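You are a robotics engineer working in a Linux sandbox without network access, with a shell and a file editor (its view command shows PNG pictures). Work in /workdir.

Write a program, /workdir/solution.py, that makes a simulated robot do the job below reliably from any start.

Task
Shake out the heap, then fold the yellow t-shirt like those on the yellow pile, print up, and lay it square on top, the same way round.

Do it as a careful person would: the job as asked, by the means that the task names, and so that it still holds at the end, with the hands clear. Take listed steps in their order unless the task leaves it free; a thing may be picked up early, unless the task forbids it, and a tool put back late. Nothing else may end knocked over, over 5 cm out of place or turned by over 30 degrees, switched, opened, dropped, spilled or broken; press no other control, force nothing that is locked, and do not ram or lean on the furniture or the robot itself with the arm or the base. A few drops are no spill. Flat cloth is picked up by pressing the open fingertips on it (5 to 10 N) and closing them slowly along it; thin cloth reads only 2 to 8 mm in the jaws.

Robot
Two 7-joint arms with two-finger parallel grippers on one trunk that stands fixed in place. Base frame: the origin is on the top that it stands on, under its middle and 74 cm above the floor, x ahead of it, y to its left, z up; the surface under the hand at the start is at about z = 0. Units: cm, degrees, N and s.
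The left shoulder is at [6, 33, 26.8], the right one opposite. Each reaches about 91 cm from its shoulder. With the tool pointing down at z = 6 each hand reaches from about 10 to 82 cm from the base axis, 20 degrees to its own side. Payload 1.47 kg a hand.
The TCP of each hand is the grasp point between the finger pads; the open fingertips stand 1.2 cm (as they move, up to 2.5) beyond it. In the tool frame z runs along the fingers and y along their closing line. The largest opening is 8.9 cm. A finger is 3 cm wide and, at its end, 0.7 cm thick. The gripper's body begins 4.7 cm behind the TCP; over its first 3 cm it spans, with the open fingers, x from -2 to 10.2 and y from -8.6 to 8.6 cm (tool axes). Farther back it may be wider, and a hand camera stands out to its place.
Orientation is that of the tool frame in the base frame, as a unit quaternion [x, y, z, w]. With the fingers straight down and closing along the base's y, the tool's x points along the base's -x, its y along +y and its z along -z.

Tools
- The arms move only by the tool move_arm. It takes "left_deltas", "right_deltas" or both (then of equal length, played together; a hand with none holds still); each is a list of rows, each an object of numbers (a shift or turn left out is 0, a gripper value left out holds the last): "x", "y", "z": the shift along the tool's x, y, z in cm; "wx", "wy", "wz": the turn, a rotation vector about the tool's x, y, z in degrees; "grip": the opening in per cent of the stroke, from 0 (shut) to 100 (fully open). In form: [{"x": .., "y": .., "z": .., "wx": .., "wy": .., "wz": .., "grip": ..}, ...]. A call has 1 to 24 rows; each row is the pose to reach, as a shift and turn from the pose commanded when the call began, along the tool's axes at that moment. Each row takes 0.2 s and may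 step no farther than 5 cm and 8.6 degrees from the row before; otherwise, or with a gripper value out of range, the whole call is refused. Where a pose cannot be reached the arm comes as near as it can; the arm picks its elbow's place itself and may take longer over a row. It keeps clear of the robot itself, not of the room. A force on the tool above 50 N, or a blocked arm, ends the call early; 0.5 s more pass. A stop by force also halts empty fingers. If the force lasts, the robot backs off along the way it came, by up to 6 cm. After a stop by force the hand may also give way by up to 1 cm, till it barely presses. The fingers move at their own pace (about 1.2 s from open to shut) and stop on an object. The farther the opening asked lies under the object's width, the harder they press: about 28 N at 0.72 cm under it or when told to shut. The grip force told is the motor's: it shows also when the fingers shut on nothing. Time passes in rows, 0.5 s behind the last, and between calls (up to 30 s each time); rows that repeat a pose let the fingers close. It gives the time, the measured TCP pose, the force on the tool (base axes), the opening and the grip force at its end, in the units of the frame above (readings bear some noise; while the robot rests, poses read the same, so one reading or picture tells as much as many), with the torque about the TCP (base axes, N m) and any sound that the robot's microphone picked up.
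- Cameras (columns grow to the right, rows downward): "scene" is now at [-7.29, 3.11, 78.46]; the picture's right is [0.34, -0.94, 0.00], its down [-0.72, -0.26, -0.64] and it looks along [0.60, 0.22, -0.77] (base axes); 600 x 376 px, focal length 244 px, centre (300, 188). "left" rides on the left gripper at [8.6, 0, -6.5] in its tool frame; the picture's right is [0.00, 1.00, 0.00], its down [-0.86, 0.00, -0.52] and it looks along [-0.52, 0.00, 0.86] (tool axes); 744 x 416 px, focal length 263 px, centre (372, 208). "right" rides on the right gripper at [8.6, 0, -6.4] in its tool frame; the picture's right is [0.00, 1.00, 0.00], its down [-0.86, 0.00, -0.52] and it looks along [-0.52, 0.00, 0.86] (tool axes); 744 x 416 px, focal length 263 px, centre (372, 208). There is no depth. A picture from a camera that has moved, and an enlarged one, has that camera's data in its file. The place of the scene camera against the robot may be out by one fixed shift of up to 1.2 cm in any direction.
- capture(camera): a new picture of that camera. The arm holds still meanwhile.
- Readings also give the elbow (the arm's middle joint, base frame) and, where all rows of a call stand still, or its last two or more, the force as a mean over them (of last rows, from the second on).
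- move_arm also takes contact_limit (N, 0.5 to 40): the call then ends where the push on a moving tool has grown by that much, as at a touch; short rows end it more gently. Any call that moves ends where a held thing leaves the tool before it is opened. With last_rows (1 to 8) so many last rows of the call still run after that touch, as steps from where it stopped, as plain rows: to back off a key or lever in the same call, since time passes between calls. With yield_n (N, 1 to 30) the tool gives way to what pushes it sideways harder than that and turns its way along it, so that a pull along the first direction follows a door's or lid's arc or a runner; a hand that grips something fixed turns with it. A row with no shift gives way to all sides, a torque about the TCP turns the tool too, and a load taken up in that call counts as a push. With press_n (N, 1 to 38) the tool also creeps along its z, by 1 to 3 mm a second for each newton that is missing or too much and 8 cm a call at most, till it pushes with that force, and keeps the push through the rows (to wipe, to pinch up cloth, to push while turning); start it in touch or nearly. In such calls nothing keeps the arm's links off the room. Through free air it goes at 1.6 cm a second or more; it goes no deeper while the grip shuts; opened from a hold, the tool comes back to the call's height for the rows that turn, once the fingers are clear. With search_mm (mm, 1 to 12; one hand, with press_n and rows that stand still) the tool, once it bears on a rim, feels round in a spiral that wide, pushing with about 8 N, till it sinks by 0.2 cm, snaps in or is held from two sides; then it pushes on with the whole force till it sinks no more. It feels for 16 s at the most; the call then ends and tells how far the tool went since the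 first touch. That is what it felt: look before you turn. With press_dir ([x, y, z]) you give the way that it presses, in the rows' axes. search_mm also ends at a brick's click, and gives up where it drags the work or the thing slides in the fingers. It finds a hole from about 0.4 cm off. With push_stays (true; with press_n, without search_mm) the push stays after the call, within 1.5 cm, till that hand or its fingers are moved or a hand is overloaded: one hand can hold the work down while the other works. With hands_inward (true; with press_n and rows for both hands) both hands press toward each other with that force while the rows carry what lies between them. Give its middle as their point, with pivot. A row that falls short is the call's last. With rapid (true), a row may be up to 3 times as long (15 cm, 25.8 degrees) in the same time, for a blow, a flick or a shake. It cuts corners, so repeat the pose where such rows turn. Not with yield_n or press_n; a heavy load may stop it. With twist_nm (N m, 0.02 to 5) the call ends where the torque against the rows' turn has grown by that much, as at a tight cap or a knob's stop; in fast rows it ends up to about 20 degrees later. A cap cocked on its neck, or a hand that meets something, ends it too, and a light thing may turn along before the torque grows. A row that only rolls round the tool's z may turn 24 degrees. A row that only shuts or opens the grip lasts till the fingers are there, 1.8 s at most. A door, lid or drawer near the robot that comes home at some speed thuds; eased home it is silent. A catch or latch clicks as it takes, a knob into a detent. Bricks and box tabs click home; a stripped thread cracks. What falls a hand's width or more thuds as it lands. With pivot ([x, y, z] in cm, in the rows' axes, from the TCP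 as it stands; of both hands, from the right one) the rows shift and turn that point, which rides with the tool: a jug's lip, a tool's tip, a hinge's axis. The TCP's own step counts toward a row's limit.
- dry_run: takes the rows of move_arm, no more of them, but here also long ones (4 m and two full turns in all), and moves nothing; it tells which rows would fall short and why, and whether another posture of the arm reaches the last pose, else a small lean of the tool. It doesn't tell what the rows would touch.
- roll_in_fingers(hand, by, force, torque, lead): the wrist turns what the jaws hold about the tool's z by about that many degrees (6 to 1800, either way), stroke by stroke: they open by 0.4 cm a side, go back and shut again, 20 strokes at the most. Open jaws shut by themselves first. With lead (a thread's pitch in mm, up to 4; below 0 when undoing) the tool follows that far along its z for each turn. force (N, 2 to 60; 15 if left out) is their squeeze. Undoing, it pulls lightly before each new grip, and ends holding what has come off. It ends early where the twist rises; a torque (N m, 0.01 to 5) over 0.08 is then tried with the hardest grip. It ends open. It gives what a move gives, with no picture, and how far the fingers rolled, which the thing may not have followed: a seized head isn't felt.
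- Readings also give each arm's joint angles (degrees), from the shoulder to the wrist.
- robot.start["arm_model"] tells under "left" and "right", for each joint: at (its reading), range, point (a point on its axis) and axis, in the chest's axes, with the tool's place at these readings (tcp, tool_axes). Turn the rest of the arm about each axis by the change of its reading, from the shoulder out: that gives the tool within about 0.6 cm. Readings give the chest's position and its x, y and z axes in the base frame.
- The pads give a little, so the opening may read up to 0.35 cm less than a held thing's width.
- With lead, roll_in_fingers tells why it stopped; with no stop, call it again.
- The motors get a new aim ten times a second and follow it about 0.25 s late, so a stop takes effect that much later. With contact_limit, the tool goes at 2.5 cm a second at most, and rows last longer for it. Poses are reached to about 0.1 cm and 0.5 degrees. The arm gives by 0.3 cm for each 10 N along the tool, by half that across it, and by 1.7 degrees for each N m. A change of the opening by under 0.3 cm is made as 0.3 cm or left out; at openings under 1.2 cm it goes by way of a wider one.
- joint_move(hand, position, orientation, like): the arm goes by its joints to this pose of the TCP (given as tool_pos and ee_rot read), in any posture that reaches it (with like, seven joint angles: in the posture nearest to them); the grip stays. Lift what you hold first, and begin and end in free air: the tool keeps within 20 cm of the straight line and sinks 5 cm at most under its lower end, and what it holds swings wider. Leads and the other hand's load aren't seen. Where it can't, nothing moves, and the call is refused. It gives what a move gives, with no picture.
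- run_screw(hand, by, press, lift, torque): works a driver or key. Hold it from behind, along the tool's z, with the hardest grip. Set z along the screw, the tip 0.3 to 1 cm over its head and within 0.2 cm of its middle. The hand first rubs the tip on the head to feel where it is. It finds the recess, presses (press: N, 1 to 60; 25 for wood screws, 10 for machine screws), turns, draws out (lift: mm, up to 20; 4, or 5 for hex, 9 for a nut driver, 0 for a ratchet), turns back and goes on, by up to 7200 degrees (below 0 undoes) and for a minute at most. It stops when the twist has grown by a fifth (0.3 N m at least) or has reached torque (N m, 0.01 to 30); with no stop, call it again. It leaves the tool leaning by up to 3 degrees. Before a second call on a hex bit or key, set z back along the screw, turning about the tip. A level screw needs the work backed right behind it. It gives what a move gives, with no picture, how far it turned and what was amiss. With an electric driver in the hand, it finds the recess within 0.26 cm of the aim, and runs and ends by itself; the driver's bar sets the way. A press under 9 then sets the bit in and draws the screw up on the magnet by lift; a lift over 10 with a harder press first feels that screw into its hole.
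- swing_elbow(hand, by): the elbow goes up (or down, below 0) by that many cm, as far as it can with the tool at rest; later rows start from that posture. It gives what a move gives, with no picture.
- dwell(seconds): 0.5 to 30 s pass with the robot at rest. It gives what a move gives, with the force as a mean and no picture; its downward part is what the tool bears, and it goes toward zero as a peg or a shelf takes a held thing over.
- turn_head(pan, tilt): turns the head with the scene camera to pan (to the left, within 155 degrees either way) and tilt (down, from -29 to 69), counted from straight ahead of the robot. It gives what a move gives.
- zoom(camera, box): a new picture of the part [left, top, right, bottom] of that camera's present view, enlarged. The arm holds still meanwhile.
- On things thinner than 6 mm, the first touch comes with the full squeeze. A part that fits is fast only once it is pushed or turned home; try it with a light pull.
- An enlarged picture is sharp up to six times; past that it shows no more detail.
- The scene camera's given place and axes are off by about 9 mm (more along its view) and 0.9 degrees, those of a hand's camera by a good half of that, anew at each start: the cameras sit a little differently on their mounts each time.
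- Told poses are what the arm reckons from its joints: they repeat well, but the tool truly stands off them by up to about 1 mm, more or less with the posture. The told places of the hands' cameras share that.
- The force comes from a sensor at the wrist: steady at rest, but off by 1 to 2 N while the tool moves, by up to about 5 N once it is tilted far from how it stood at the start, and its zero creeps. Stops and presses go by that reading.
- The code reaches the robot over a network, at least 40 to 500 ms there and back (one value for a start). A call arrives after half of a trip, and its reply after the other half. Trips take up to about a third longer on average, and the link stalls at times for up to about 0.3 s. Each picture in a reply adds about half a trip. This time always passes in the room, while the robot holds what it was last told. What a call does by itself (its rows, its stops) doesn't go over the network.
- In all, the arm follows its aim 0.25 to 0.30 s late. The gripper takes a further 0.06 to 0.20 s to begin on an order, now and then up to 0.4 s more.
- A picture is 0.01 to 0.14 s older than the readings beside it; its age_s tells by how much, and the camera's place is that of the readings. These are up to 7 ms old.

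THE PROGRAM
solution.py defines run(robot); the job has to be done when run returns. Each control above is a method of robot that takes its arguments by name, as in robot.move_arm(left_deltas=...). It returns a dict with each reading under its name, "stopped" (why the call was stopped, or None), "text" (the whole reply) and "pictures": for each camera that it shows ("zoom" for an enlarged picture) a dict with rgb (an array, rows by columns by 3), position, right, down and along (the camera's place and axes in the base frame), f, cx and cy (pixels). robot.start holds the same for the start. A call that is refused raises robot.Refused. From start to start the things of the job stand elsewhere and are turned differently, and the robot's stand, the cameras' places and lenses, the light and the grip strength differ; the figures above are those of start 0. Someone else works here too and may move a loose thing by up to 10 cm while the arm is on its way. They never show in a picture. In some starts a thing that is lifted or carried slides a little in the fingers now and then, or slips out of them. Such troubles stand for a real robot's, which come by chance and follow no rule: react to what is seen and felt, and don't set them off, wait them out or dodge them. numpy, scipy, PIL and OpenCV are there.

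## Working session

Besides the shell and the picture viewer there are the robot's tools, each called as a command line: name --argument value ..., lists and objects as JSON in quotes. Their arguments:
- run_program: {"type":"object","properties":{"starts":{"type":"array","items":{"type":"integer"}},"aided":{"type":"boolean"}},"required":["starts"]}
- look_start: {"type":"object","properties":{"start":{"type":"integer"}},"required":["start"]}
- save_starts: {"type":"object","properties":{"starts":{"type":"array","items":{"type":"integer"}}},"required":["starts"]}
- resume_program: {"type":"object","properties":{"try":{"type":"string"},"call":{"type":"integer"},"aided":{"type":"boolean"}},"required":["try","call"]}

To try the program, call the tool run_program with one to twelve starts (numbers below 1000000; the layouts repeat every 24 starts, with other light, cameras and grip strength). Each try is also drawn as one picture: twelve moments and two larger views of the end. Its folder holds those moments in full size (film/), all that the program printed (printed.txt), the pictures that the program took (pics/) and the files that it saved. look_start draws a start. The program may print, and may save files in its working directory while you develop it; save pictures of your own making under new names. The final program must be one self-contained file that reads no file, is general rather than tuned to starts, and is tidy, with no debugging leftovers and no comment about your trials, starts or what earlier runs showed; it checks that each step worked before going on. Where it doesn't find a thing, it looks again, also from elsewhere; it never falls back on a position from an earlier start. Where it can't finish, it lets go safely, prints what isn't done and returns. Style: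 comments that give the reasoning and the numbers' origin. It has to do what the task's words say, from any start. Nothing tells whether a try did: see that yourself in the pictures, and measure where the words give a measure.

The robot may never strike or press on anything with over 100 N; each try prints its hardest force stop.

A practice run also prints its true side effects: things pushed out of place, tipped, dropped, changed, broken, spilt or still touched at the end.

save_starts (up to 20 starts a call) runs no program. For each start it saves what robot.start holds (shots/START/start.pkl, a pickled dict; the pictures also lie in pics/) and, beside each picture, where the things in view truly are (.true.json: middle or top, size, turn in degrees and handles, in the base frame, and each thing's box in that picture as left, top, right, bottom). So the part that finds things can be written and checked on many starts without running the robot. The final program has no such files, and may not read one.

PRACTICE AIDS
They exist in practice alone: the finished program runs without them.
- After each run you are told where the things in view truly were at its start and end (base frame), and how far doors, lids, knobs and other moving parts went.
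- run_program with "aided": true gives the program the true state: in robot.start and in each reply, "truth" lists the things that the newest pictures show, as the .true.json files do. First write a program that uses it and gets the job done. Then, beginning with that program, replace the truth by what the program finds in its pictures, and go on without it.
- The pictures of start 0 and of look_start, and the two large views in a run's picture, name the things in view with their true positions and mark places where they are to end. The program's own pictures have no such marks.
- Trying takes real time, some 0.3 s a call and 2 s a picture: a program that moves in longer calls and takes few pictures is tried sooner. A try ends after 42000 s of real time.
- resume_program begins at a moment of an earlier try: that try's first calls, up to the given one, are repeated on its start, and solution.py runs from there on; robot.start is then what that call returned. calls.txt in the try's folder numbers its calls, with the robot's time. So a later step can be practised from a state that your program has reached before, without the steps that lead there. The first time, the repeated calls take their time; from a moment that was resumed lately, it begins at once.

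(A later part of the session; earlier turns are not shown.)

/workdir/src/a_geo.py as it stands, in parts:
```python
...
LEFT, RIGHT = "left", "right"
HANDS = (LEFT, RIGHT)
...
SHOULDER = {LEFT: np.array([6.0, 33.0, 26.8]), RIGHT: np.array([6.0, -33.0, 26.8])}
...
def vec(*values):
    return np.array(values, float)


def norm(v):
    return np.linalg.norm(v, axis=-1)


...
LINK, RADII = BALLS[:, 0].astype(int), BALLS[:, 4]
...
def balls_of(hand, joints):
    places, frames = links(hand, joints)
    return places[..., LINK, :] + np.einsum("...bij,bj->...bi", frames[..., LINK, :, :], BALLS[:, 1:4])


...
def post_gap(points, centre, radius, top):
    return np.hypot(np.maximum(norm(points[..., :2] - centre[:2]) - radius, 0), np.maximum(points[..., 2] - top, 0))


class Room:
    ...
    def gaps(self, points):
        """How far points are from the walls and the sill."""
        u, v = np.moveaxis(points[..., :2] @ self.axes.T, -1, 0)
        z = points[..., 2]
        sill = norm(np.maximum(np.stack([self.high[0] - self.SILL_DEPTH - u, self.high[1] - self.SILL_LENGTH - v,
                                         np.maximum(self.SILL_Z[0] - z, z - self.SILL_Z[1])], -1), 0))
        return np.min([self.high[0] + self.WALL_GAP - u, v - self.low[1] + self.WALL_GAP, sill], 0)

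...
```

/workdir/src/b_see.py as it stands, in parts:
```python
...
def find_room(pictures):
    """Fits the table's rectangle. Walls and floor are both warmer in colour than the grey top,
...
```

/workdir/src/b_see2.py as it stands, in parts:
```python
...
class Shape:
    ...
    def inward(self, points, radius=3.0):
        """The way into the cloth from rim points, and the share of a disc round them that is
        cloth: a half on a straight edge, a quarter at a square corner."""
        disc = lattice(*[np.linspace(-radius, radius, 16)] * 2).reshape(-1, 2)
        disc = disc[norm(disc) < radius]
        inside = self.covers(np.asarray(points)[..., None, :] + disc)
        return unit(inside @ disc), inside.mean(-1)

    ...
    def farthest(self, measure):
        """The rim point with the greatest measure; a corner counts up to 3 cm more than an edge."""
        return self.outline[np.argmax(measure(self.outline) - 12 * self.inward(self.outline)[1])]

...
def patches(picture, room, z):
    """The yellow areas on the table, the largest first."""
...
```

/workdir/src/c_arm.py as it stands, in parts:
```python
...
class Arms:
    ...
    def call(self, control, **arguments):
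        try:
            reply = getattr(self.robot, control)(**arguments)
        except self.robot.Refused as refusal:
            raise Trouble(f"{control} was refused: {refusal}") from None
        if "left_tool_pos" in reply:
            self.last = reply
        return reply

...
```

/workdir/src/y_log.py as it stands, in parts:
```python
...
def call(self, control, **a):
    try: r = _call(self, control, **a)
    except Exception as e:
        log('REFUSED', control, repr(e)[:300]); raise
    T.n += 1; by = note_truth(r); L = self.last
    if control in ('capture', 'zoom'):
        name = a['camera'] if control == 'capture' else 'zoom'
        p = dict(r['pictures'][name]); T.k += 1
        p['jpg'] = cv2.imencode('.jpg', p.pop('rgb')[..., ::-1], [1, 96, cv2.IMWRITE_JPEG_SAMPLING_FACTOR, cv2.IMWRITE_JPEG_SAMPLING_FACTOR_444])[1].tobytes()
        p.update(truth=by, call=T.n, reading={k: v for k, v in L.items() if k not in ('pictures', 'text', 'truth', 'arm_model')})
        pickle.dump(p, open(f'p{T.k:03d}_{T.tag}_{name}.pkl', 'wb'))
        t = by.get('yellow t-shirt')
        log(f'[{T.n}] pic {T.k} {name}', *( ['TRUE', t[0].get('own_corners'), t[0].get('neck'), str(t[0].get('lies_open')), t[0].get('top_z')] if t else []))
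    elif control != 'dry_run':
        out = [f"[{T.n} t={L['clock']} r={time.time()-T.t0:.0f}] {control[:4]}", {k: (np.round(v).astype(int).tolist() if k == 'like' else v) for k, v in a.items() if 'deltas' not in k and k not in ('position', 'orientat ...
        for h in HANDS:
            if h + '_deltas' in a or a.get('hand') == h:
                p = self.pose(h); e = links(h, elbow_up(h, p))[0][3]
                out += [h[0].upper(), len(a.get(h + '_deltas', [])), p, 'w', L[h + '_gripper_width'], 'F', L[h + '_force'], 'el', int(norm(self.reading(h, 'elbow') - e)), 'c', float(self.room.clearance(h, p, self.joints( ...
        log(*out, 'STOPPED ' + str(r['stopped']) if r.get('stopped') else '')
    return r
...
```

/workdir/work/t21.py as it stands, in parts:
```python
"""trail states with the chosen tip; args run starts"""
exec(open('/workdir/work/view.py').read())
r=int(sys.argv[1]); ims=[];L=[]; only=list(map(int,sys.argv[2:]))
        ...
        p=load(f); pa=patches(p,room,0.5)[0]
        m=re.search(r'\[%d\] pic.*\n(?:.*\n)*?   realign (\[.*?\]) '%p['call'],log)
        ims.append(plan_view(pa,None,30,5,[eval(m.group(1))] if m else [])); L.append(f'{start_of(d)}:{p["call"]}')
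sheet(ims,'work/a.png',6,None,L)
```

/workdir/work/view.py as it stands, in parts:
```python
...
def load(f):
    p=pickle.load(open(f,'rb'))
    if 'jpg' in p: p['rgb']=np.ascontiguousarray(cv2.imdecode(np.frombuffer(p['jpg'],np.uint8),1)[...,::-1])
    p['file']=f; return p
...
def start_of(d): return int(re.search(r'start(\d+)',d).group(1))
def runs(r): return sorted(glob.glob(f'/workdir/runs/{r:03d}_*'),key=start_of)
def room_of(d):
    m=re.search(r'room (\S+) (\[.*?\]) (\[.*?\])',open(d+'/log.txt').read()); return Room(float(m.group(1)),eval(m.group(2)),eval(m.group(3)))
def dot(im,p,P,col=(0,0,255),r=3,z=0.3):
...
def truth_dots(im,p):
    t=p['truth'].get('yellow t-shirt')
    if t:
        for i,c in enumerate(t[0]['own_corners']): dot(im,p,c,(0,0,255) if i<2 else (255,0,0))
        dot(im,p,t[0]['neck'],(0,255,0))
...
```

View /workdir/work/a.png

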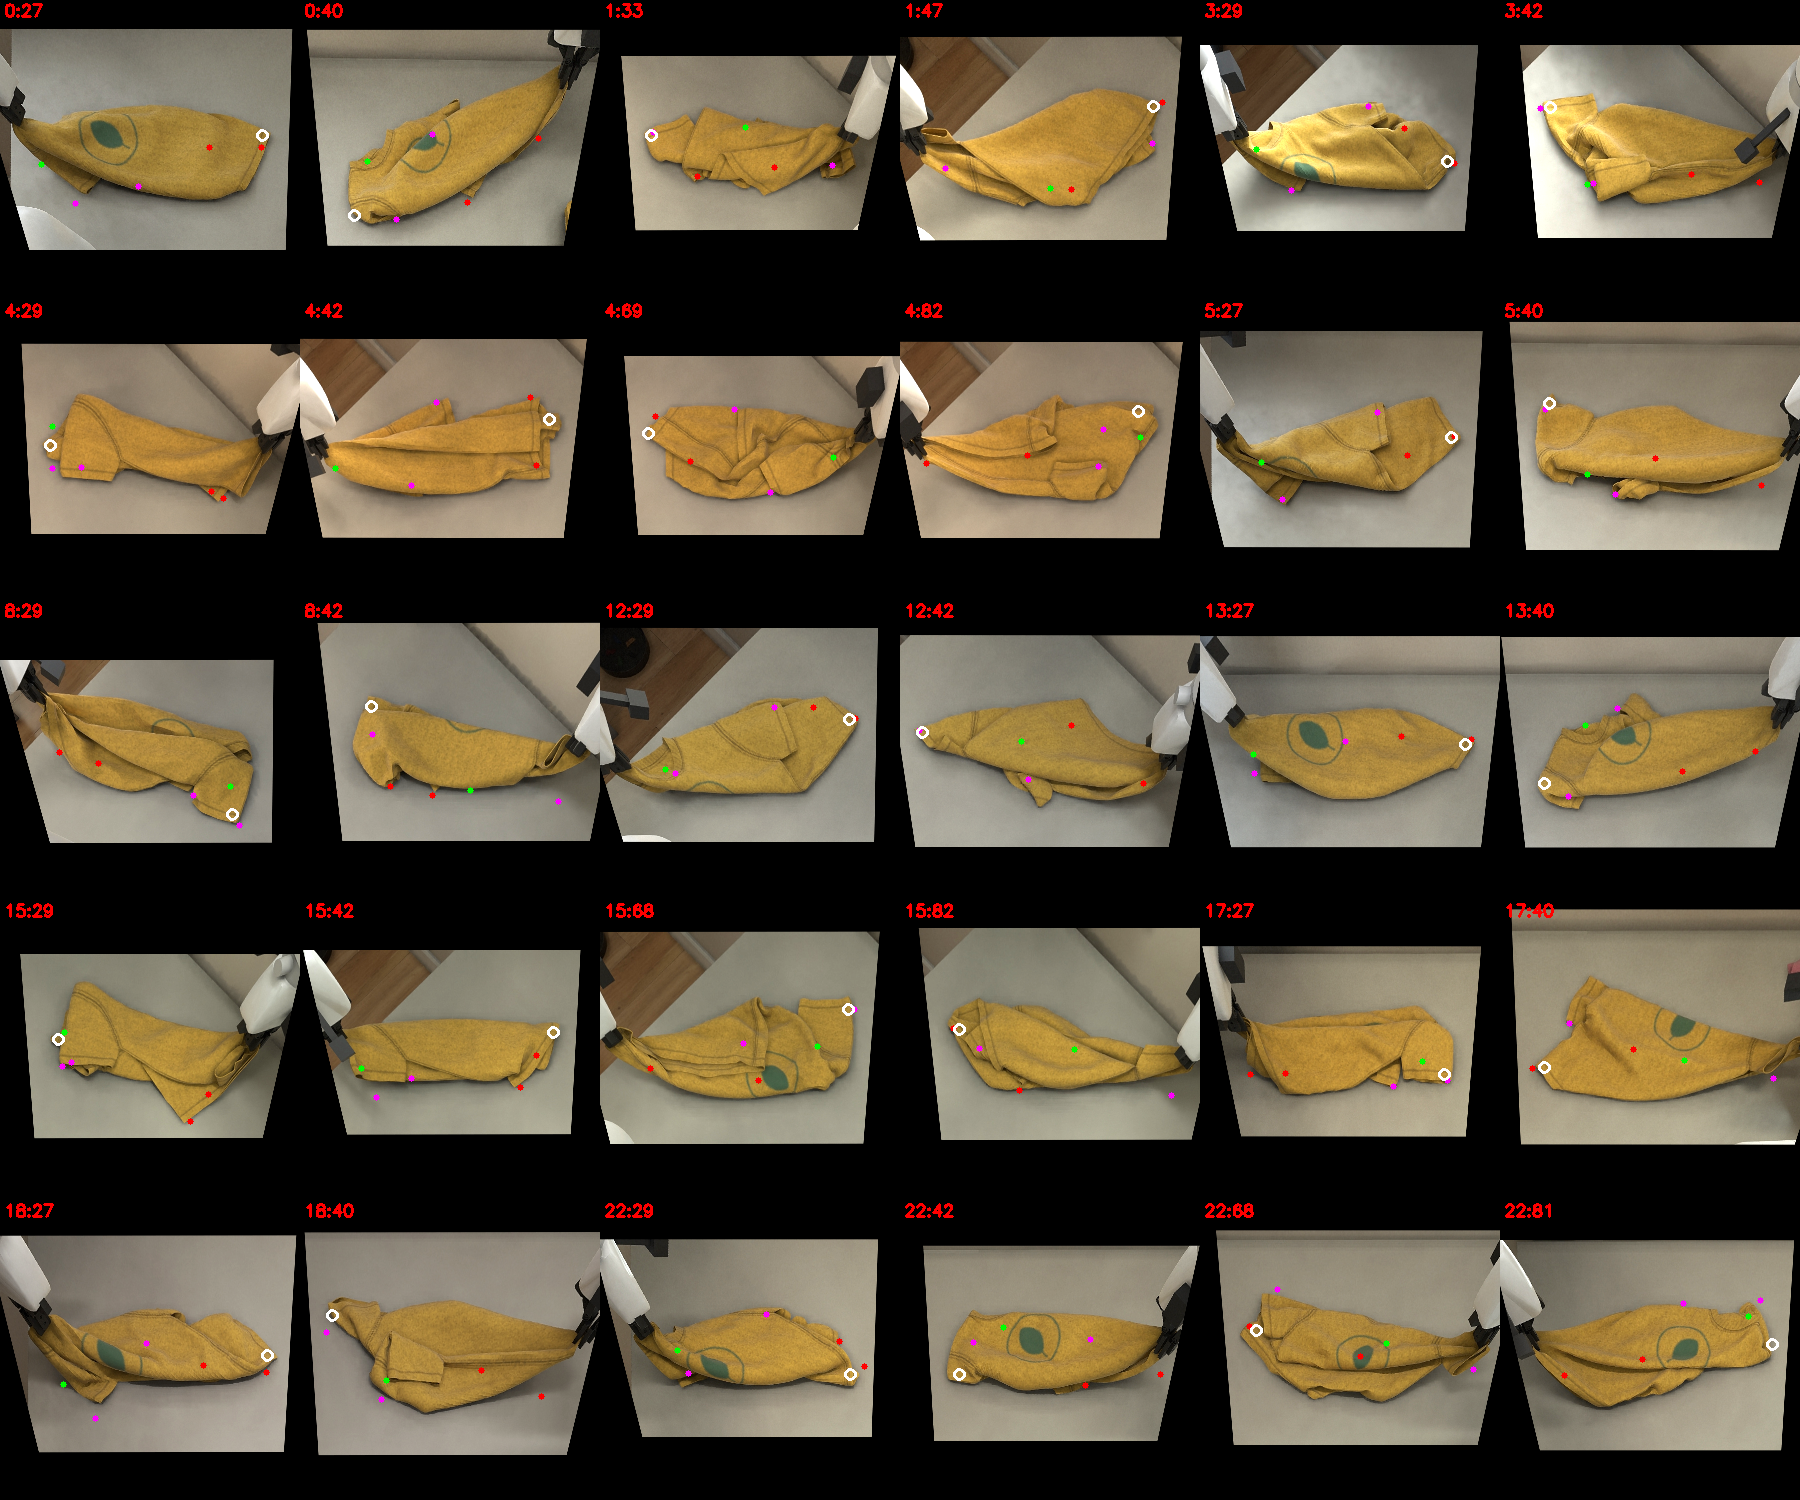

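```bash
cd /workdir; cat > work/t22.py <<'E'
exec(open('/workdir/work/view.py').read())
out=[]
for r in (10,11,14):
  for d in runs(r):
    log=open(d+'/log.txt').read()
    try: room=room_of(d)
    except: continue
    for f in sorted(glob.glob(d+'/p*_zoom.pkl')):
        p=load(f); R=p['reading']
        hs=[h for h in HANDS if 0.1<R[h+'_gripper_width']<2.2 and R[h+'_tool_pos'][2]<16]
        if len(hs)!=1 or 'yellow t-shirt' not in p['truth'] or not re.search('shake|trail|far',f): continue
        h=hs[0]; tcp=np.array(R[h+'_tool_pos']); t=p['truth']['yellow t-shirt'][0]
        pa=patches(p,room,0.5)
        if not pa: continue
        pa=pa[0]; tip=pa.farthest(lambda q: norm(q-tcp[:2]))
        m=re.search(r'\[%d\] pic.*\n(?:.*\n)*?   realign (\[.*?\]) (\[.*?\])'%p['call'],log)
        sh=np.array(eval(m.group(2))) if m else np.zeros(2)
        C=np.array(t['own_corners']+[t['neck']]); N='HHSSN'
        a=norm(C-(tcp-[0,0,2])); b=norm(C[:,:2]-(tip+sh))
        out.append((norm(tip+sh-tcp[:2]),f"{r}:{start_of(d)}:{p['call']} z{tcp[2]:.0f} raw {norm(tip-tcp[:2]):.1f} held {N[a.argmin()]}{a.min():.0f} far {N[b.argmin()]}{b.min():.0f} share {pa.inward(tip,3.)[1]:.2f} {pa.inward(tip,7.)[1]:.2f}"))
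out.sort()
for i in range(0,len(out),2): print('  |  '.join(f'{l:.1f} {s}' for l,s in out[i:i+2]))
E
python3 work/t22.py
```

```text
34.8 11:15:33 z12 raw 35.3 held S10 far S2 share 0.27 0.26  |  35.0 11:4:29 z12 raw 32.9 held H3 far N3 share 0.23 0.31
35.4 10:0:37 z12 raw 37.5 held H8 far S2 share 0.33 0.31  |  36.2 10:15:27 z12 raw 37.3 held H8 far S1 share 0.33 0.33
36.4 14:8:29 z12 raw 36.4 held H8 far S1 share 0.34 0.28  |  36.6 14:15:29 z12 raw 37.6 held H8 far N3 share 0.26 0.33
37.1 11:8:29 z12 raw 37.1 held H8 far S2 share 0.32 0.28  |  37.2 14:1:33 z12 raw 37.9 held S10 far S1 share 0.33 0.28
37.4 11:22:29 z12 raw 35.6 held H7 far N5 share 0.41 0.36  |  38.1 11:1:33 z12 raw 38.4 held S11 far S1 share 0.30 0.28
38.4 14:4:69 z12 raw 37.6 held N2 far H4 share 0.31 0.27  |  38.5 10:12:27 z12 raw 39.0 held H10 far S1 share 0.31 0.28
38.9 11:12:29 z12 raw 38.9 held H8 far S9 share 0.34 0.29  |  38.9 14:4:29 z12 raw 38.0 held H9 far N4 share 0.34 0.29
38.9 10:1:37 z12 raw 39.9 held H9 far N2 share 0.31 0.31  |  39.2 14:17:27 z12 raw 38.9 held H8 far S1 share 0.32 0.29
39.3 14:22:29 z12 raw 37.0 held N4 far H2 share 0.33 0.24  |  39.4 10:5:27 z12 raw 39.3 held N5 far H2 share 0.37 0.32
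39.4 11:5:27 z12 raw 40.1 held N6 far H1 share 0.27 0.26  |  39.4 10:17:59 z12 raw 38.8 held N3 far H9 share 0.28 0.22
39.8 14:8:42 z12 raw 42.0 held S2 far S5 share 0.27 0.27  |  40.0 10:17:47 z12 raw 41.4 held H5 far N4 share 0.30 0.27
40.0 14:15:42 z12 raw 39.5 held N2 far H7 share 0.26 0.22  |  40.0 10:3:37 z12 raw 39.4 held H9 far S1 share 0.31 0.27
40.2 14:3:29 z12 raw 39.7 held N5 far H1 share 0.36 0.33  |  40.2 11:3:83 z12 raw 39.4 held H2 far N4 share 0.35 0.31
40.2 11:3:97 z12 raw 39.4 held N3 far H1 share 0.28 0.26  |  40.3 10:18:108 z12 raw 38.4 held N7 far H6 share 0.36 0.35
40.5 11:13:27 z12 raw 41.7 held N4 far H1 share 0.33 0.29  |  40.6 11:18:27 z12 raw 42.3 held N6 far H2 share 0.30 0.29
40.6 14:18:27 z12 raw 42.1 held N4 far H1 share 0.27 0.26  |  40.7 14:0:40 z12 raw 39.9 held H1 far S9 share 0.42 0.35
40.9 10:4:27 z12 raw 40.4 held H11 far N0 share 0.29 0.33  |  41.0 11:17:27 z12 raw 42.3 held N6 far H1 share 0.31 0.28
41.2 14:22:42 z12 raw 41.4 held H1 far S7 share 0.34 0.28  |  41.3 11:13:40 z12 raw 40.8 held H1 far N9 share 0.37 0.29
41.4 14:5:27 z12 raw 42.0 held N6 far H1 share 0.31 0.29  |  41.6 11:5:131 z12 raw 41.9 held S1 far H0 share 0.28 0.28
41.7 10:8:27 z12 raw 41.5 held H11 far N6 share 0.29 0.37  |  42.0 10:18:120 z12 raw 44.9 held H5 far S6 share 0.28 0.33
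42.4 11:12:116 z12 raw 42.2 held H2 far S1 share 0.40 0.31  |  42.5 14:22:81 z12 raw 41.6 held H1 far N9 share 0.37 0.31
42.6 11:18:96 z12 raw 42.2 held S2 far S1 share 0.33 0.29  |  42.8 11:3:29 z12 raw 41.9 held N5 far H1 share 0.29 0.24
42.8 11:13:84 z12 raw 43.9 held H2 far S1 share 0.34 0.30  |  43.0 10:22:29 z12 raw 40.9 held N7 far H2 share 0.34 0.30
43.0 11:0:40 z12 raw 40.3 held H1 far S7 share 0.38 0.29  |  43.1 14:12:29 z12 raw 43.2 held N6 far H0 share 0.33 0.29
43.3 11:1:93 z12 raw 42.6 held S1 far H1 share 0.29 0.24  |  43.3 10:8:44 z12 raw 43.8 held H11 far N5 share 0.33 0.34
43.4 11:17:40 z12 raw 42.8 held H1 far N10 share 0.35 0.31  |  43.4 11:0:27 z12 raw 45.9 held N5 far H1 share 0.35 0.31
43.7 11:12:103 z12 raw 43.7 held S1 far H2 share 0.32 0.27  |  43.7 14:15:68 z12 raw 44.3 held H2 far S2 share 0.30 0.29
43.7 10:17:27 z12 raw 44.7 held N8 far H1 share 0.33 0.30  |  43.8 11:8:42 z12 raw 44.8 held S2 far H1 share 0.32 0.28
43.8 10:1:49 z12 raw 43.4 held N2 far H3 share 0.31 0.27  |  43.9 11:5:40 z12 raw 44.1 held H1 far S2 share 0.33 0.28
44.0 14:0:27 z12 raw 46.2 held N4 far H0 share 0.30 0.28  |  44.0 11:15:48 z12 raw 44.3 held S1 far H4 share 0.40 0.32
44.2 10:13:27 z12 raw 44.8 held N7 far H3 share 0.32 0.23  |  44.3 11:1:47 z12 raw 43.3 held S1 far H0 share 0.29 0.31
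44.4 11:18:40 z12 raw 45.9 held H1 far S2 share 0.29 0.26  |  44.4 14:13:40 z12 raw 44.2 held H1 far S7 share 0.40 0.33
44.5 10:18:39 z12 raw 43.0 held H2 far S0 share 0.34 0.30  |  44.5 14:13:27 z12 raw 45.0 held N4 far H0 share 0.28 0.25
44.5 10:18:27 z12 raw 47.5 held N8 far H1 share 0.33 0.28  |  44.5 10:5:89 z12 raw 45.1 held H1 far S2 share 0.29 0.28
44.7 11:4:43 z12 raw 46.2 held N2 far H4 share 0.35 0.34  |  44.8 11:0:96 z12 raw 43.1 held S2 far H1 share 0.32 0.28
44.8 14:1:47 z12 raw 44.5 held S1 far H1 share 0.31 0.28  |  44.9 10:18:71 z12 raw 47.1 held N6 far H1 share 0.29 0.27
45.0 14:5:40 z12 raw 45.6 held H1 far S2 share 0.25 0.27  |  45.0 10:22:71 z12 raw 46.7 held N5 far H0 share 0.33 0.27
45.1 14:4:42 z12 raw 46.3 held N3 far H7 share 0.35 0.33  |  45.2 11:8:102 z12 raw 46.0 held S1 far S2 share 0.33 0.34
45.2 10:22:83 z12 raw 43.3 held H2 far N5 share 0.28 0.30  |  45.2 11:13:97 z12 raw 45.0 held S1 far S1 share 0.23 0.24
45.2 10:5:39 z12 raw 45.8 held H3 far S2 share 0.31 0.28  |  45.3 11:18:109 z12 raw 48.2 held S1 far H1 share 0.24 0.20
45.4 11:3:42 z12 raw 44.8 held H0 far N5 share 0.29 0.34  |  45.5 11:18:58 z12 raw 46.5 held H0 far S2 share 0.31 0.26
45.7 11:8:115 z12 raw 47.3 held H1 far S0 share 0.34 0.28  |  45.7 14:18:40 z12 raw 46.7 held H1 far S3 share 0.31 0.22
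45.7 11:1:106 z12 raw 46.4 held H1 far S1 share 0.26 0.20  |  45.9 11:0:83 z12 raw 47.4 held H1 far S3 share 0.31 0.30
45.9 10:22:41 z12 raw 46.8 held H4 far S1 share 0.30 0.25  |  46.0 14:15:82 z12 raw 46.0 held S1 far H1 share 0.38 0.32
46.0 10:0:49 z12 raw 44.7 held S2 far H0 share 0.32 0.22  |  46.1 10:5:59 z12 raw 46.3 held H2 far S2 share 0.30 0.27
46.2 10:18:59 z12 raw 45.8 held H4 far N5 share 0.32 0.36  |  46.3 11:12:42 z12 raw 45.4 held S9 far H1 share 0.30 0.27
46.3 11:22:42 z12 raw 48.6 held S2 far H1 share 0.26 0.26  |  46.3 11:18:77 z12 raw 47.7 held S2 far S2 share 0.31 0.21
46.3 14:4:82 z12 raw 46.3 held H3 far N7 share 0.31 0.30  |  46.8 11:22:113 z12 raw 48.3 held S0 far H1 share 0.30 0.27
46.8 14:22:68 z12 raw 47.1 held S0 far H1 share 0.34 0.30  |  46.9 11:15:93 z12 raw 47.2 held H1 far S2 share 0.30 0.24
47.1 14:3:42 z12 raw 46.2 held H0 far S1 share 0.33 0.26  |  47.2 11:5:118 z12 raw 47.7 held H1 far S0 share 0.33 0.30
47.4 11:15:106 z12 raw 48.5 held S0 far H1 share 0.28 0.26  |  47.8 11:22:100 z12 raw 45.5 held H0 far S3 share 0.41 0.31
48.0 14:12:42 z12 raw 47.0 held H1 far S2 share 0.23 0.18  |  48.0 14:17:40 z12 raw 47.2 held S0 far H0 share 0.32 0.28
48.8 10:15:39 z12 raw 48.0 held S2 far H1 share 0.32 0.23  |  49.3 10:22:103 z12 raw 46.1 held H3 far S1 share 0.30 0.26
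49.4 10:13:39 z12 raw 48.4 held H2 far S1 share 0.32 0.28  |  49.6 10:12:47 z12 raw 49.5 held H1 far S2 share 0.31 0.26
50.3 10:22:115 z12 raw 51.4 held S1 far H1 share 0.28 0.24
```

```bash
cd /workdir; cat > work/t23.py <<'E'
exec(open('/workdir/work/view.py').read())
d='/workdir/runs/014_start8'; room=room_of(d); print(room.angle,room.low,room.high)
j=np.array([102,-58,2,154,-2,96,8.]); B=balls_of(RIGHT,j)
g=room.gaps(B)-RADII; print('wall',g.round(1)); print('mast',(post_gap(B,vec(0,0),2.5,90)-RADII).round(1)); print('own',(post_gap(B,SHOULDER[RIGHT],6,33)-RADII).round(1)); print(B[g.argmin()])
for r in (10,11,14):
  print([ (start_of(x),)+(lambda m:(m.angle,m.high[0],m.low[1]))(room_of(x)) for x in runs(r) if start_of(x) in (8,1,3,4,12,15)])
E
python3 work/t23.py | sed 's/np.float64//g'; ls runs/014_start8/film; cat runs/014_start8/printed.txt
```

```text
-44.5 [-25. -57.] [55. 63.]
wall [26.2 18.6 12.3  4.5  1.   7.1 12.2 20.7 25.8 31.5 34.7 42.2 39.5 40.
 37.4 42.  36.7 40.2 37.7 46.  45.  36.7]
mast [26.  37.3 43.7 47.6 47.7 40.7 39.1 29.2 21.6 13.9 13.5  5.5  7.1  9.8
 10.  12.5 13.1 14.4 14.8  3.6  5.8 16. ]
own [-5.   1.3  9.5 15.7 16.4 18.4 16.6 14.4 15.6 15.4 14.4 21.2 11.7  7.8
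  7.4  8.9  8.1  7.8  7.5 16.6 15.1  6.3]
[ 16.73795088 -53.15510937  46.96855169]
[(1, -45.5, (52.0), (-68.0)), (3, -45.5, (53.0), (-68.0)), (4, -44.5, (54.0), (-70.0)), (8, -44.5, (55.0), (-57.0)), (12, -44.5, (54.0), (-58.0)), (15, -45.5, (53.0), (-67.0))]
[(1, -45.5, (52.0), (-68.0)), (3, -45.5, (53.0), (-68.0)), (4, -44.5, (54.0), (-70.0)), (8, -44.5, (55.0), (-57.0)), (12, -44.5, (54.0), (-58.0)), (15, -45.5, (53.0), (-67.0))]
[(1, -45.5, (52.0), (-68.0)), (3, -45.5, (53.0), (-68.0)), (4, -44.5, (54.0), (-70.0)), (8, -44.5, (55.0), (-57.0)), (12, -44.5, (54.0), (-58.0)), (15, -45.5, (53.0), (-67.0))]
00_0s.png
01_10s.png
02_52s.png
03_78s.png
04_98s.png
05_120s.png
06_155s.png
07_185s.png
08_210s.png
09_244s.png
10_298s.png
11_303s.png
flat at call 123
folded at call 178
packet 17.2 20.3 0.95
failed: Trouble('the right arm fell short: stopped (right hand): the arm was blocked; the commanded pose is 
```

View /workdir/runs/014_start8/film.png

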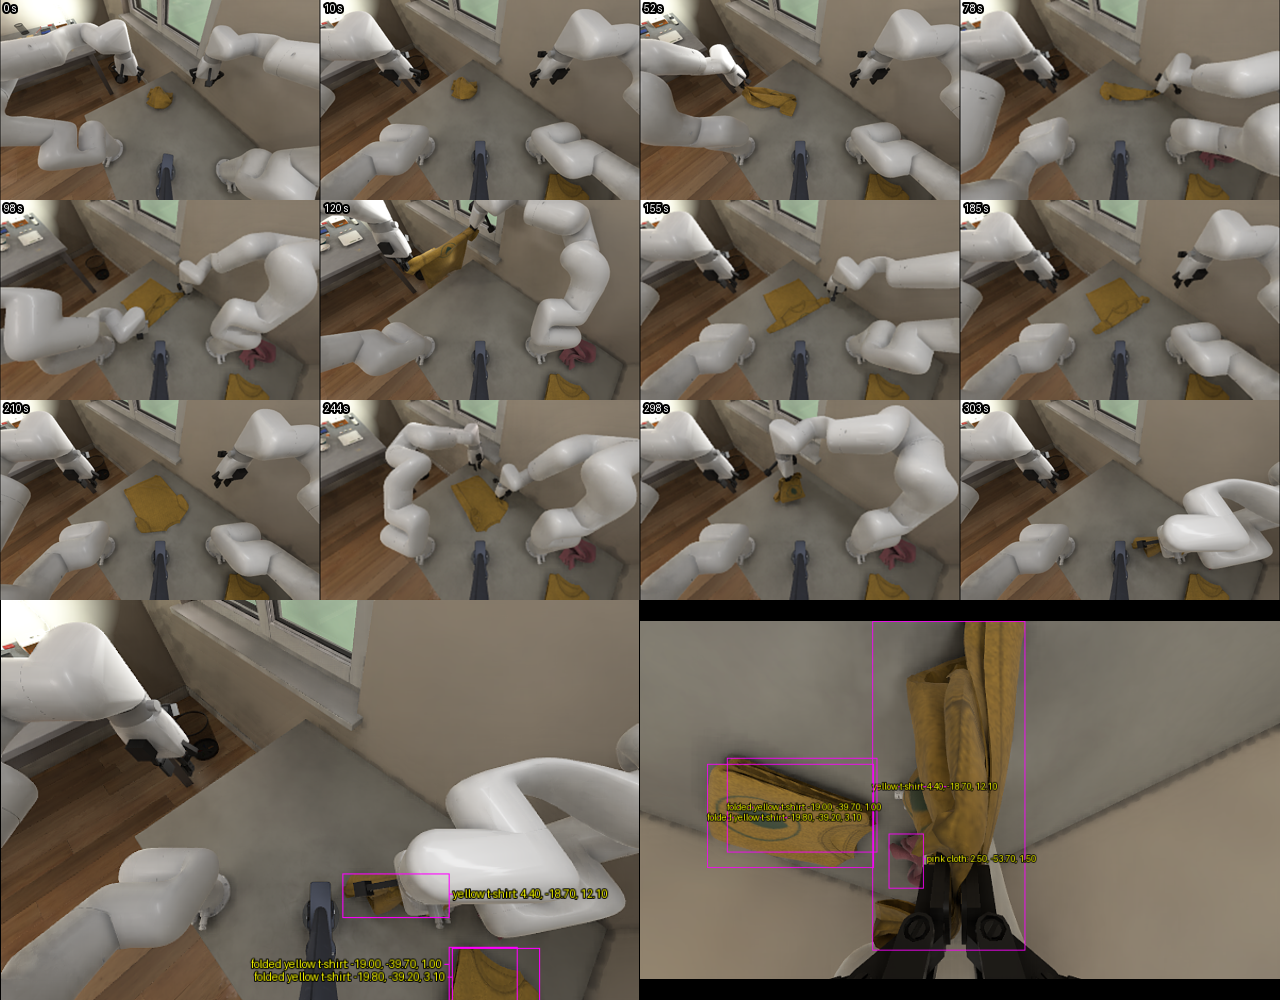

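```bash
cd /workdir; cat work/mock.py; cat work/all.sh work/why.sh work/build.sh; ls shots | wc -l; ls shots | sort -n | tr '\n' ' '
```

```text
"""Kinematic stand-in with a scripted cloth, to find crashes and planning dead ends."""
import sys, os, pickle, time, shutil, numpy as np, cv2
from scipy.spatial.transform import Rotation as Rot
PILES={0:(35,-41,0),1:(-30,-38,-60),2:(28,-48,10),3:(-27,-42,-20),4:(-20,-38,-45),5:(30,-55,0),6:(-32,-41,-55),7:(22,-55,10),8:(-21,-40,-20),9:(-25,-37,-45),10:(-22,-38,-40),11:(32,-48,0),
12:(-25,-35,-40),13:(16,-56,0),14:(-24,-35,-45),15:(-28,-42,-70),16:(12,-58,0),17:(12,-54,-15),18:(25,-64,0),19:(30,-55,0),20:(22,-56,0),21:(-26,-45,-35),22:(31,-50,-20),23:(-34,-41,-35)}
PILES.update({0:(34.1,-38.3,1),1:(-31.4,-39.1,-59),12:(-23.5,-36.6,-37),13:(19,-55.4,-10),15:(-27.7,-41.2,-76),17:(14.4,-61.2,-14),18:(26.1,-59.9,3),22:(32.2,-58.7,-24),3:(-26.8,-44.1,-26),4:(-18.6,-39.1,-44),5:(32.6,-60.4,16),8:(-19.8,-39.2,-30)})
PINK={0:(58,-46),2:(58,-43),5:(58,-56),7:(54,-52),11:(58,-44),13:(45,-50),16:(45,-50),17:(47,-54),18:(60,-58),19:(60,-55),20:(55,-52),22:(58,-50)}
def al(a): return np.array([np.cos(np.radians(a)),np.sin(np.radians(a))])
def W(o,a,P): P=np.array(P,float); return o+P[...,:1]*al(a-90)+P[...,1:]*al(a)
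def hd(v): return np.degrees(np.arctan2(v[1],v[0]))
HALF=[(15,0),(15,22),(16.5,23.5),(22,31),(14,39),(5,42)]
TEE=HALF+[(-x,y) for x,y in HALF[::-1]]
def circ(c,r): return np.array([c+r*al(a) for a in range(0,360,20)])
class Refused(Exception): pass
class Mock:
    Refused=Refused
    def __init__(s,start,seed=0):
        s.rng=np.random.default_rng(seed+start); s.start=dict(pickle.load(open(f'/workdir/shots/{start}/start.pkl','rb'))); d=s.start
        s.p={h:np.array(d[h+'_tool_pos'],float) for h in('left','right')}; s.R={h:Rot.from_quat(d[h+'_ee_rot']).as_matrix() for h in s.p}
        s.q={h:np.array(d[h+'_joint angles'])*M.JOINT_SENSE[h] for h in s.p}; s.room=M.find_room(list(d['pictures'].values())); s.worst=(99,''); s.fz={h:0 for h in s.p}; s.swings=0
        s.w={h:8.9 for h in s.p}; s.held={h:False for h in s.p}; s.clock=0; s.pan,s.tilt=d['head pan, tilt']; s.f=d['pictures']['scene']['f']; s.vel={h:np.array([1.,0]) for h in s.p}
        c=np.array(M.HEAPS[start]); a=s.rng.uniform(0,360); s.pile=PILES[start]; s.pink=np.array(PINK.get(start,(-5,-58)),float)
        s.set(c,a,[(11,0),(6,6),(4,11),(-5,8),(-10,6),(-9,-5),(0,-11),(7,-7)],None); s.stage=0; s.maxstep=0; s.tr=[]
        d['truth']=s.truth()
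    def set(s,o,a,poly,green,corners=None,neck=(0,0),z=0.5):
        s.o,s.a,s.z=o,a,z; s.poly=W(o,a,poly); s.green=None if green is None else W(o,a,green)
        s.corners=W(o,a,corners if corners is not None else [(1,1),(2,2),(3,3),(4,1)]); s.neck=W(o,a,neck)
    def truth(s):
        return [dict(name='yellow t-shirt',centre=[*s.o,1],own_corners=[[*c,0.1] for c in s.corners.round(1).tolist()],neck=[*s.neck.round(1).tolist(),0.1],lies_open=0,top_z=1)]
    def reply(s,**k):
        r=dict(stopped=None,text='',clock=round(s.clock,1),pictures={},truth=s.truth())
        both=all(s.held.values()); v=s.p['left']-s.p['right']; pull=max(np.linalg.norm(v)-getattr(s,'taut',99),0)*0.8 if both else 0
        for h in s.p:
            r.update({h+'_tool_pos':s.p[h].round(2).tolist(),h+'_ee_rot':Rot.from_matrix(s.R[h]).as_quat().round(3).tolist(),h+'_force':(v/np.linalg.norm(v)*pull*(-1 if h=='left' else 1)).round(1).tolist()[:2]+[s.fz[h]],
                      h+'_gripper_width':0.35 if s.held[h] else round(s.w[h],2),h+'_elbow':M.links(h,s.q[h])[0][3].tolist(),h+'_joint angles':(s.q[h]*M.JOINT_SENSE[h]).round(1).tolist()})
        r.update(k); return r
    def move_arm(s,left_deltas=None,right_deltas=None,rapid=False,press_n=None,**k):
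        was=dict(s.held); n=0; rel={}
        for h,rows in (('left',left_deltas),('right',right_deltas)):
            if not rows: continue
            if not 1<=len(rows)<=24 or (n and n!=len(rows)): raise Refused('rows')
            n=len(rows); p0,R0=s.p[h].copy(),s.R[h].copy()
            for r in rows:
                assert all(type(v) is float for v in r.values()),r
                p=p0+R0@[r.get(c,0) for c in 'xyz']; R=R0@Rot.from_rotvec([r.get('w'+c,0) for c in 'xyz'],degrees=True).as_matrix()
                m=3 if rapid else 1; turn=np.degrees(Rot.from_matrix(s.R[h].T@R).magnitude())
                if np.linalg.norm(p-s.p[h])>5*m-0.1 or turn>8.6*m-0.1: raise Refused(f'step {np.linalg.norm(p-s.p[h])} {turn}')
                if np.linalg.norm((p-s.p[h])[:2])>1: s.vel[h]=(p-s.p[h])[:2]
                P0,P1=M.pose_of(h,s.p[h],s.R[h],s.q[h][6]),M.pose_of(h,p,R,s.q[h][6]); P1[3]=P0[3]+M.wrap(P1[3]-P0[3]); s.q[h]=M.joints_along(h,P0+np.array([[.33],[.67],[1]])*(P1-P0),s.q[h])[-1]
                s.worst=min(s.worst,(round(float(s.room.clearance(h,P1,s.q[h])),1),f'{h} {M.T.tag} {M.T.n+1}')); s.fz[h]=7 if press_n else 0
                s.p[h],s.R[h]=p,R
                assert p[2]>2.0,('too low',p)
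                if 'grip' in r:
                    if not 0<=r['grip']<=100: raise Refused('grip')
                    s.w[h]=r['grip']*0.089
                    if r['grip']>10 and s.held[h]: s.held[h]=False; rel[h]=p
            if press_n: s.p[h][2]=min(s.p[h][2]-0.1,2.7+s.z*(s.z>3)); s.held[h]=s.w[h]<0.1; s.taut=np.linalg.norm(s.p['left']-s.p['right'])+s.rng.uniform(0,5); s.lifted=False
            if s.held[h] and s.p[h][2]>40: s.lifted=True
        s.clock+=0.2*n+0.6+(1.2 if press_n else 0)
        one=[h for h in s.p if s.held[h]]
        if len(one)==1 and s.stage<2 and s.lifted and s.p[one[0]][2]<14:
            s.lifted=False; h=one[0]; s.set(s.p[h][:2].copy(),hd(-s.vel[h]),[(0,0),(8,20),(7,34),(s.rng.uniform(-5,5),s.rng.uniform(38,46)),(-8,30)],None)
        if len(rel)==2:
            tag=M.T.tag; o=(rel['left']+rel['right'])[:2]/2; a=hd(-s.vel['left']-s.vel['right'])+s.rng.normal(0,2); k=s.rng.choice([-1,1])
            TEE=np.r_[M.HALF_PATTERN,M.HALF_PATTERN[::-1]*(-1,1)]
            if tag.startswith(('shake_out','by_diag')):
                A,B=M.HEM_CORNER*(k,1),M.SLEEVE_TIP*(-k,1); f=M.Frame((A+B)/2,hd(B-A)+90); L=f.local(M.PATTERN.points); L[:,1]=abs(L[:,1]); L[:,0]*=s.rng.choice([-1,1])
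                im=np.zeros((400,400),np.uint8); im[tuple(np.round(L*4+200).astype(int).T)]=1; im=cv2.morphologyEx(im,cv2.MORPH_CLOSE,np.ones((3,3),np.uint8))
                c=max(cv2.findContours(im,0,1)[0],key=len)[::3,0,::-1]; s.up=s.rng.random()<0.5
                s.set(o,a,(c-200)/4,L[np.argmin(np.linalg.norm(M.PATTERN.points-M.PRINT_MIDDLE,axis=1))] if s.up else None); s.stage=3
            elif tag.startswith('by_sleeves'): s.set(o+31.5*al(a)+s.rng.normal(0,0.7,2),a+180,np.minimum(TEE,(99,33)),(0,27) if s.up else None)
            elif tag.startswith(('by_hem','stand_up')): s.set(o-1.5*al(a)+s.rng.normal(0,0.7,2),a,TEE,(0,29)); s.stage=4
            elif tag.startswith('fold'):
                s.stage+=1
                if s.stage==5: s.set(s.o,s.a,np.minimum(TEE,(9.0,99)),(0,29))
                if s.stage==6: s.set(s.o,s.a,np.clip(TEE,(-9,-99),(9,99)),(0,29))
                if s.stage==7:
                    y=0 if M.Style.half_from_neck else 21.5
                    s.set(s.o,s.a,[(9.3,y-.5),(9.3,y+21.5),(-9.3,y+21.5),(-9.3,y-.5)],(0,y+7),z=1.5)
        if len(rel)==1 and s.stage>=6 and M.T.tag.startswith('stack'): s.set(np.array(s.pile[:2],float),s.pile[2],[(9.5,10.5),(-9.5,10.5),(-9.5,-10.5),(9.5,-10.5)],(0,-3.5),z=6)
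        return s.reply()
    def turn_head(s,pan,tilt):
        if abs(pan)>155 or not -29<=tilt<=69: raise Refused('head')
        s.pan,s.tilt=pan,tilt; s.clock+=1.3; return s.reply()
    def dry_run(s,**k): return {}
    def dwell(s,seconds): s.clock+=seconds; return s.reply()
    def swing_elbow(s,hand,by):
        P=M.pose_of(hand,s.p[hand],s.R[hand],s.q[hand][6]); q=s.q[hand]
        for _ in range(150):
            c=M.approach(hand,q+2*np.r_[np.eye(7)[[0,2]],-np.eye(7)[[0,2]]],np.tile(P,(4,1)),3); c=c[((c>M.JOINT_RANGE[0]+3)&(c<M.JOINT_RANGE[1]-3)).all(1)]
            if not len(c): break
            z=M.links(hand,c)[0][:,3,2]
            if z.max()<M.links(hand,q)[0][3,2]+1e-3: break
            q=c[z.argmax()]
        s.q[hand]=q; s.clock+=1.5; s.swings+=1; return s.reply()
    def joint_move(s,hand,position,orientation,like):
        q=np.array(like)*M.JOINT_SENSE[hand]; Q=s.q[hand]+np.linspace(0,1,9)[:,None]*(q-s.q[hand]); pl,fr=M.links(hand,Q); tcp=pl[:,6]+M.HAND_LENGTH*fr[:,6,:,2]
        s.worst=min(s.worst,(round(float((s.room.gaps(M.balls_of(hand,Q))-M.RADII).min()),1),f'{hand} jm {M.T.n+1}')); s.maxstep=max(s.maxstep,round(float(np.linalg.norm(tcp-np.linspace(tcp[0],tcp[-1],9),axis=1).max()),1))
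        assert np.linalg.norm(tcp[-1]-position)<1.5,(tcp[-1],position); s.clock+=0.8+abs(q-s.q[hand]).max()/60; s.q[hand]=q; s.p[hand]=np.array(position); s.R[hand]=Rot.from_quat(orientation).as_matrix(); s.swings+=1; return s.reply()
    def cam(s,c):
        if c=='scene':
            a=np.r_[al(s.pan)*np.cos(np.radians(s.tilt)),-np.sin(np.radians(s.tilt))]; r=np.r_[al(s.pan-90),0]
            return dict(position=np.r_[-7.7*al(s.pan),78],right=r,down=np.cross(a,r),along=a,f=s.f,cx=300,cy=188),(600,376)
        R=s.R[c]; return dict(position=s.p[c]+R@[8.6,0,-6.5],right=R@[0,1,0],down=R@[-.857,0,-.515],along=R@[-.515,0,.857],f=263,cx=372,cy=208),(744,416)
    def draw(s,p,size):
        im=np.full((size[1],size[0],3),(125,125,118),np.uint8); u,v=np.meshgrid(np.arange(size[0])+.5,np.arange(size[1])+.5); uv=np.dstack([u,v]); o=np.array(s.pile[:2],float); a=s.pile[2]
        for P,z,col in [(circ(s.pink,10),1,(150,70,90)),(W(o,a,[(9.5,10.5),(-9.5,10.5),(-9.5,-10.5),(9.5,-10.5)]),4.1,(170,125,30)),(circ(W(o,a,(0,-3.5)),2.5),4.1,(50,85,55)),(s.poly,s.z,(170,125,30))]+([] if s.green is None else [(circ(s.green,2.5),s.z,(50,85,55))]):
            D=M.resample(P,0.5); D=np.c_[D,np.full(len(D),z)]; ok=(D-p['position'])@p['along']>3
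            if ok.sum()>3: cv2.fillPoly(im,[np.round((M.project(p,D[ok]).clip(-5000,5000)-.5)*16).astype(np.int32)],col,shift=4)
        return dict(p,rgb=im)
    def capture(s,camera): s.clock+=0.15; return s.reply(pictures={camera:s.draw(*s.cam(camera))})
    def zoom(s,camera,box):
        p,size=s.cam(camera); assert all(type(b) is int for b in box); k=min(size[0]/(box[2]-box[0]),size[1]/(box[3]-box[1])); c=np.array([box[0]+box[2],box[1]+box[3]])/2
        p.update(f=p['f']*k,cx=(p['cx']-c[0])*k+size[0]/2,cy=(p['cy']-c[1])*k+size[1]/2); return s.reply(pictures={'zoom':s.draw(p,size)})
if __name__=='__main__':
    import importlib.util
    for start in map(int,sys.argv[1:]):
        d=f'/tmp/mock/{start}'; shutil.rmtree(d,ignore_errors=True); os.makedirs(d); os.chdir(d)
        spec=importlib.util.spec_from_file_location('sol','/workdir/solution.py'); M=importlib.util.module_from_spec(spec); spec.loader.exec_module(M)
        t=time.time(); m=Mock(start); print('---',start); M.run(m)
        print('   clock',round(m.clock),'cpu',round(time.time()-t),'swings',m.swings,'dev',m.maxstep,'worst',m.worst)
#!/bin/bash
cd /workdir; export OMP_NUM_THREADS=1
python3 work/mock.py $(seq 0 11) > /tmp/m1.txt 2>&1 &  python3 work/mock.py $(seq 12 23) > /tmp/m2.txt 2>&1; wait
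cat /tmp/m1.txt /tmp/m2.txt | grep -v "at call" | cut -c1-160 | tr '\n' '|' | sed 's/---/\n/g'
#!/bin/bash
for s in "$@"; do echo == $s; grep "^room\|FLAT\|SHIRT" /tmp/mock/$s/log.txt | cut -c1-60 | tr '\n' ' ' | cut -c1-400; echo; grep -v "pic\|realign" /tmp/mock/$s/log.txt | grep -B4 -m1 "TROUBLE" | sed 's/F \[[^]]*\]//g' | cut -c1-260; grep -A22 Traceback /tmp/mock/$s/log.txt | grep ", in " | tr '\n' ' ' | sed 's/File "[^"]*", //g'; echo; done
#!/bin/bash
# usage: build.sh [extra files...]
cd /workdir; cat src/a_geo.py src/b_see.py src/b_see2.py src/c_arm.py src/d_job.py "$@" > solution.py; python3 -m py_compile solution.py
28
0 1 2 3 4 5 6 7 8 9 10 11 12 13 14 15 16 17 18 19 20 21 22 23 24 25 26 27 
```

```bash
cd /workdir; cat > work/t24.py <<'E'
exec(open('/workdir/work/view.py').read())
def show(m): return f'{m.angle:6.1f} {m.high[0]:3.0f} {m.low[1]:4.0f}'
for d in runs(14)+[x for x in runs(11) if start_of(x) not in map(start_of,runs(14))]:
    P=[load(f) for f in sorted(glob.glob(d+'/p*.pkl')) if re.search('_(left|right|scene).pkl',f)]
    hand=[p for p in P if 'scene' not in p['file'] and p['position'][2]>25]
    sv=[p for p in P if 'survey' in p['file']]
    st=list(pickle.load(open(f'/workdir/shots/{start_of(d)}/start.pkl','rb'))['pictures'].values())
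    print(start_of(d),'start',show(room_of(d)),'| hands',len(hand),show(find_room(hand+st[1:])),'| allhand',show(find_room([p for p in P if 'scene' not in p['file']])),'| survey',show(find_room(sv+st)),'| scene',show(find_room([p for p in sv if 'scene' in p['file']])))
E
python3 work/t24.py
```

```text
0 start    0.0  74  -69 | hands 11    0.0  73  -66 | allhand    0.0  73  -70 | survey    0.0  74  -70 | scene   -1.5  75  -69
1 start  -45.5  52  -68 | hands 11  -44.0  53  -69 | allhand  -44.5  53  -69 | survey  -43.5  53  -69 | scene  -43.5  52  -68
3 start  -45.5  53  -68 | hands 4  -44.5  53  -68 | allhand  -44.5  53  -69 | survey  -44.0  53  -69 | scene  -44.0  53  -69
4 start  -44.5  54  -70 | hands 4  -45.0  53  -69 | allhand  -44.5  53  -70 | survey  -45.0  53  -69 | scene  -46.0  54  -69
5 start    0.0  73  -78 | hands 11    0.0  73  -77 | allhand    0.0  73  -77 | survey    0.0  74  -77 | scene    0.0  75  -54
8 start  -44.5  55  -57 | hands 6  -44.5  54  -59 | allhand  -44.0  54  -59 | survey  -45.5  54  -58 | scene  -43.5  56  -60
12 start  -44.5  54  -58 | hands 4  -45.0  53  -57 | allhand  -45.0  54  -58 | survey  -45.0  53  -58 | scene  -44.5  53  -59
13 start    0.0  58  -74 | hands 4    0.5  58  -73 | allhand   -1.0  61  -73 | survey    0.0  58  -73 | scene    0.0  57  -73
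15 start  -45.5  53  -67 | hands 4  -44.5  53  -68 | allhand  -45.0  53  -68 | survey  -44.5  54  -68 | scene  -45.0  55  -68
17 start    0.5  64  -79 | hands 4    0.0  63  -78 | allhand    0.0  63  -78 | survey    0.0  64  -78 | scene    0.0  64  -79
18 start    0.0  73  -78 | hands 4    0.0  74  -79 | allhand    1.5  73  -81 | survey    0.0  75  -79 | scene   -2.0  77  -81
22 start   -0.5  74  -77 | hands 5    0.0  73  -78 | allhand    0.0  73  -78 | survey    0.5  72  -78 | scene    1.0  72  -76
```

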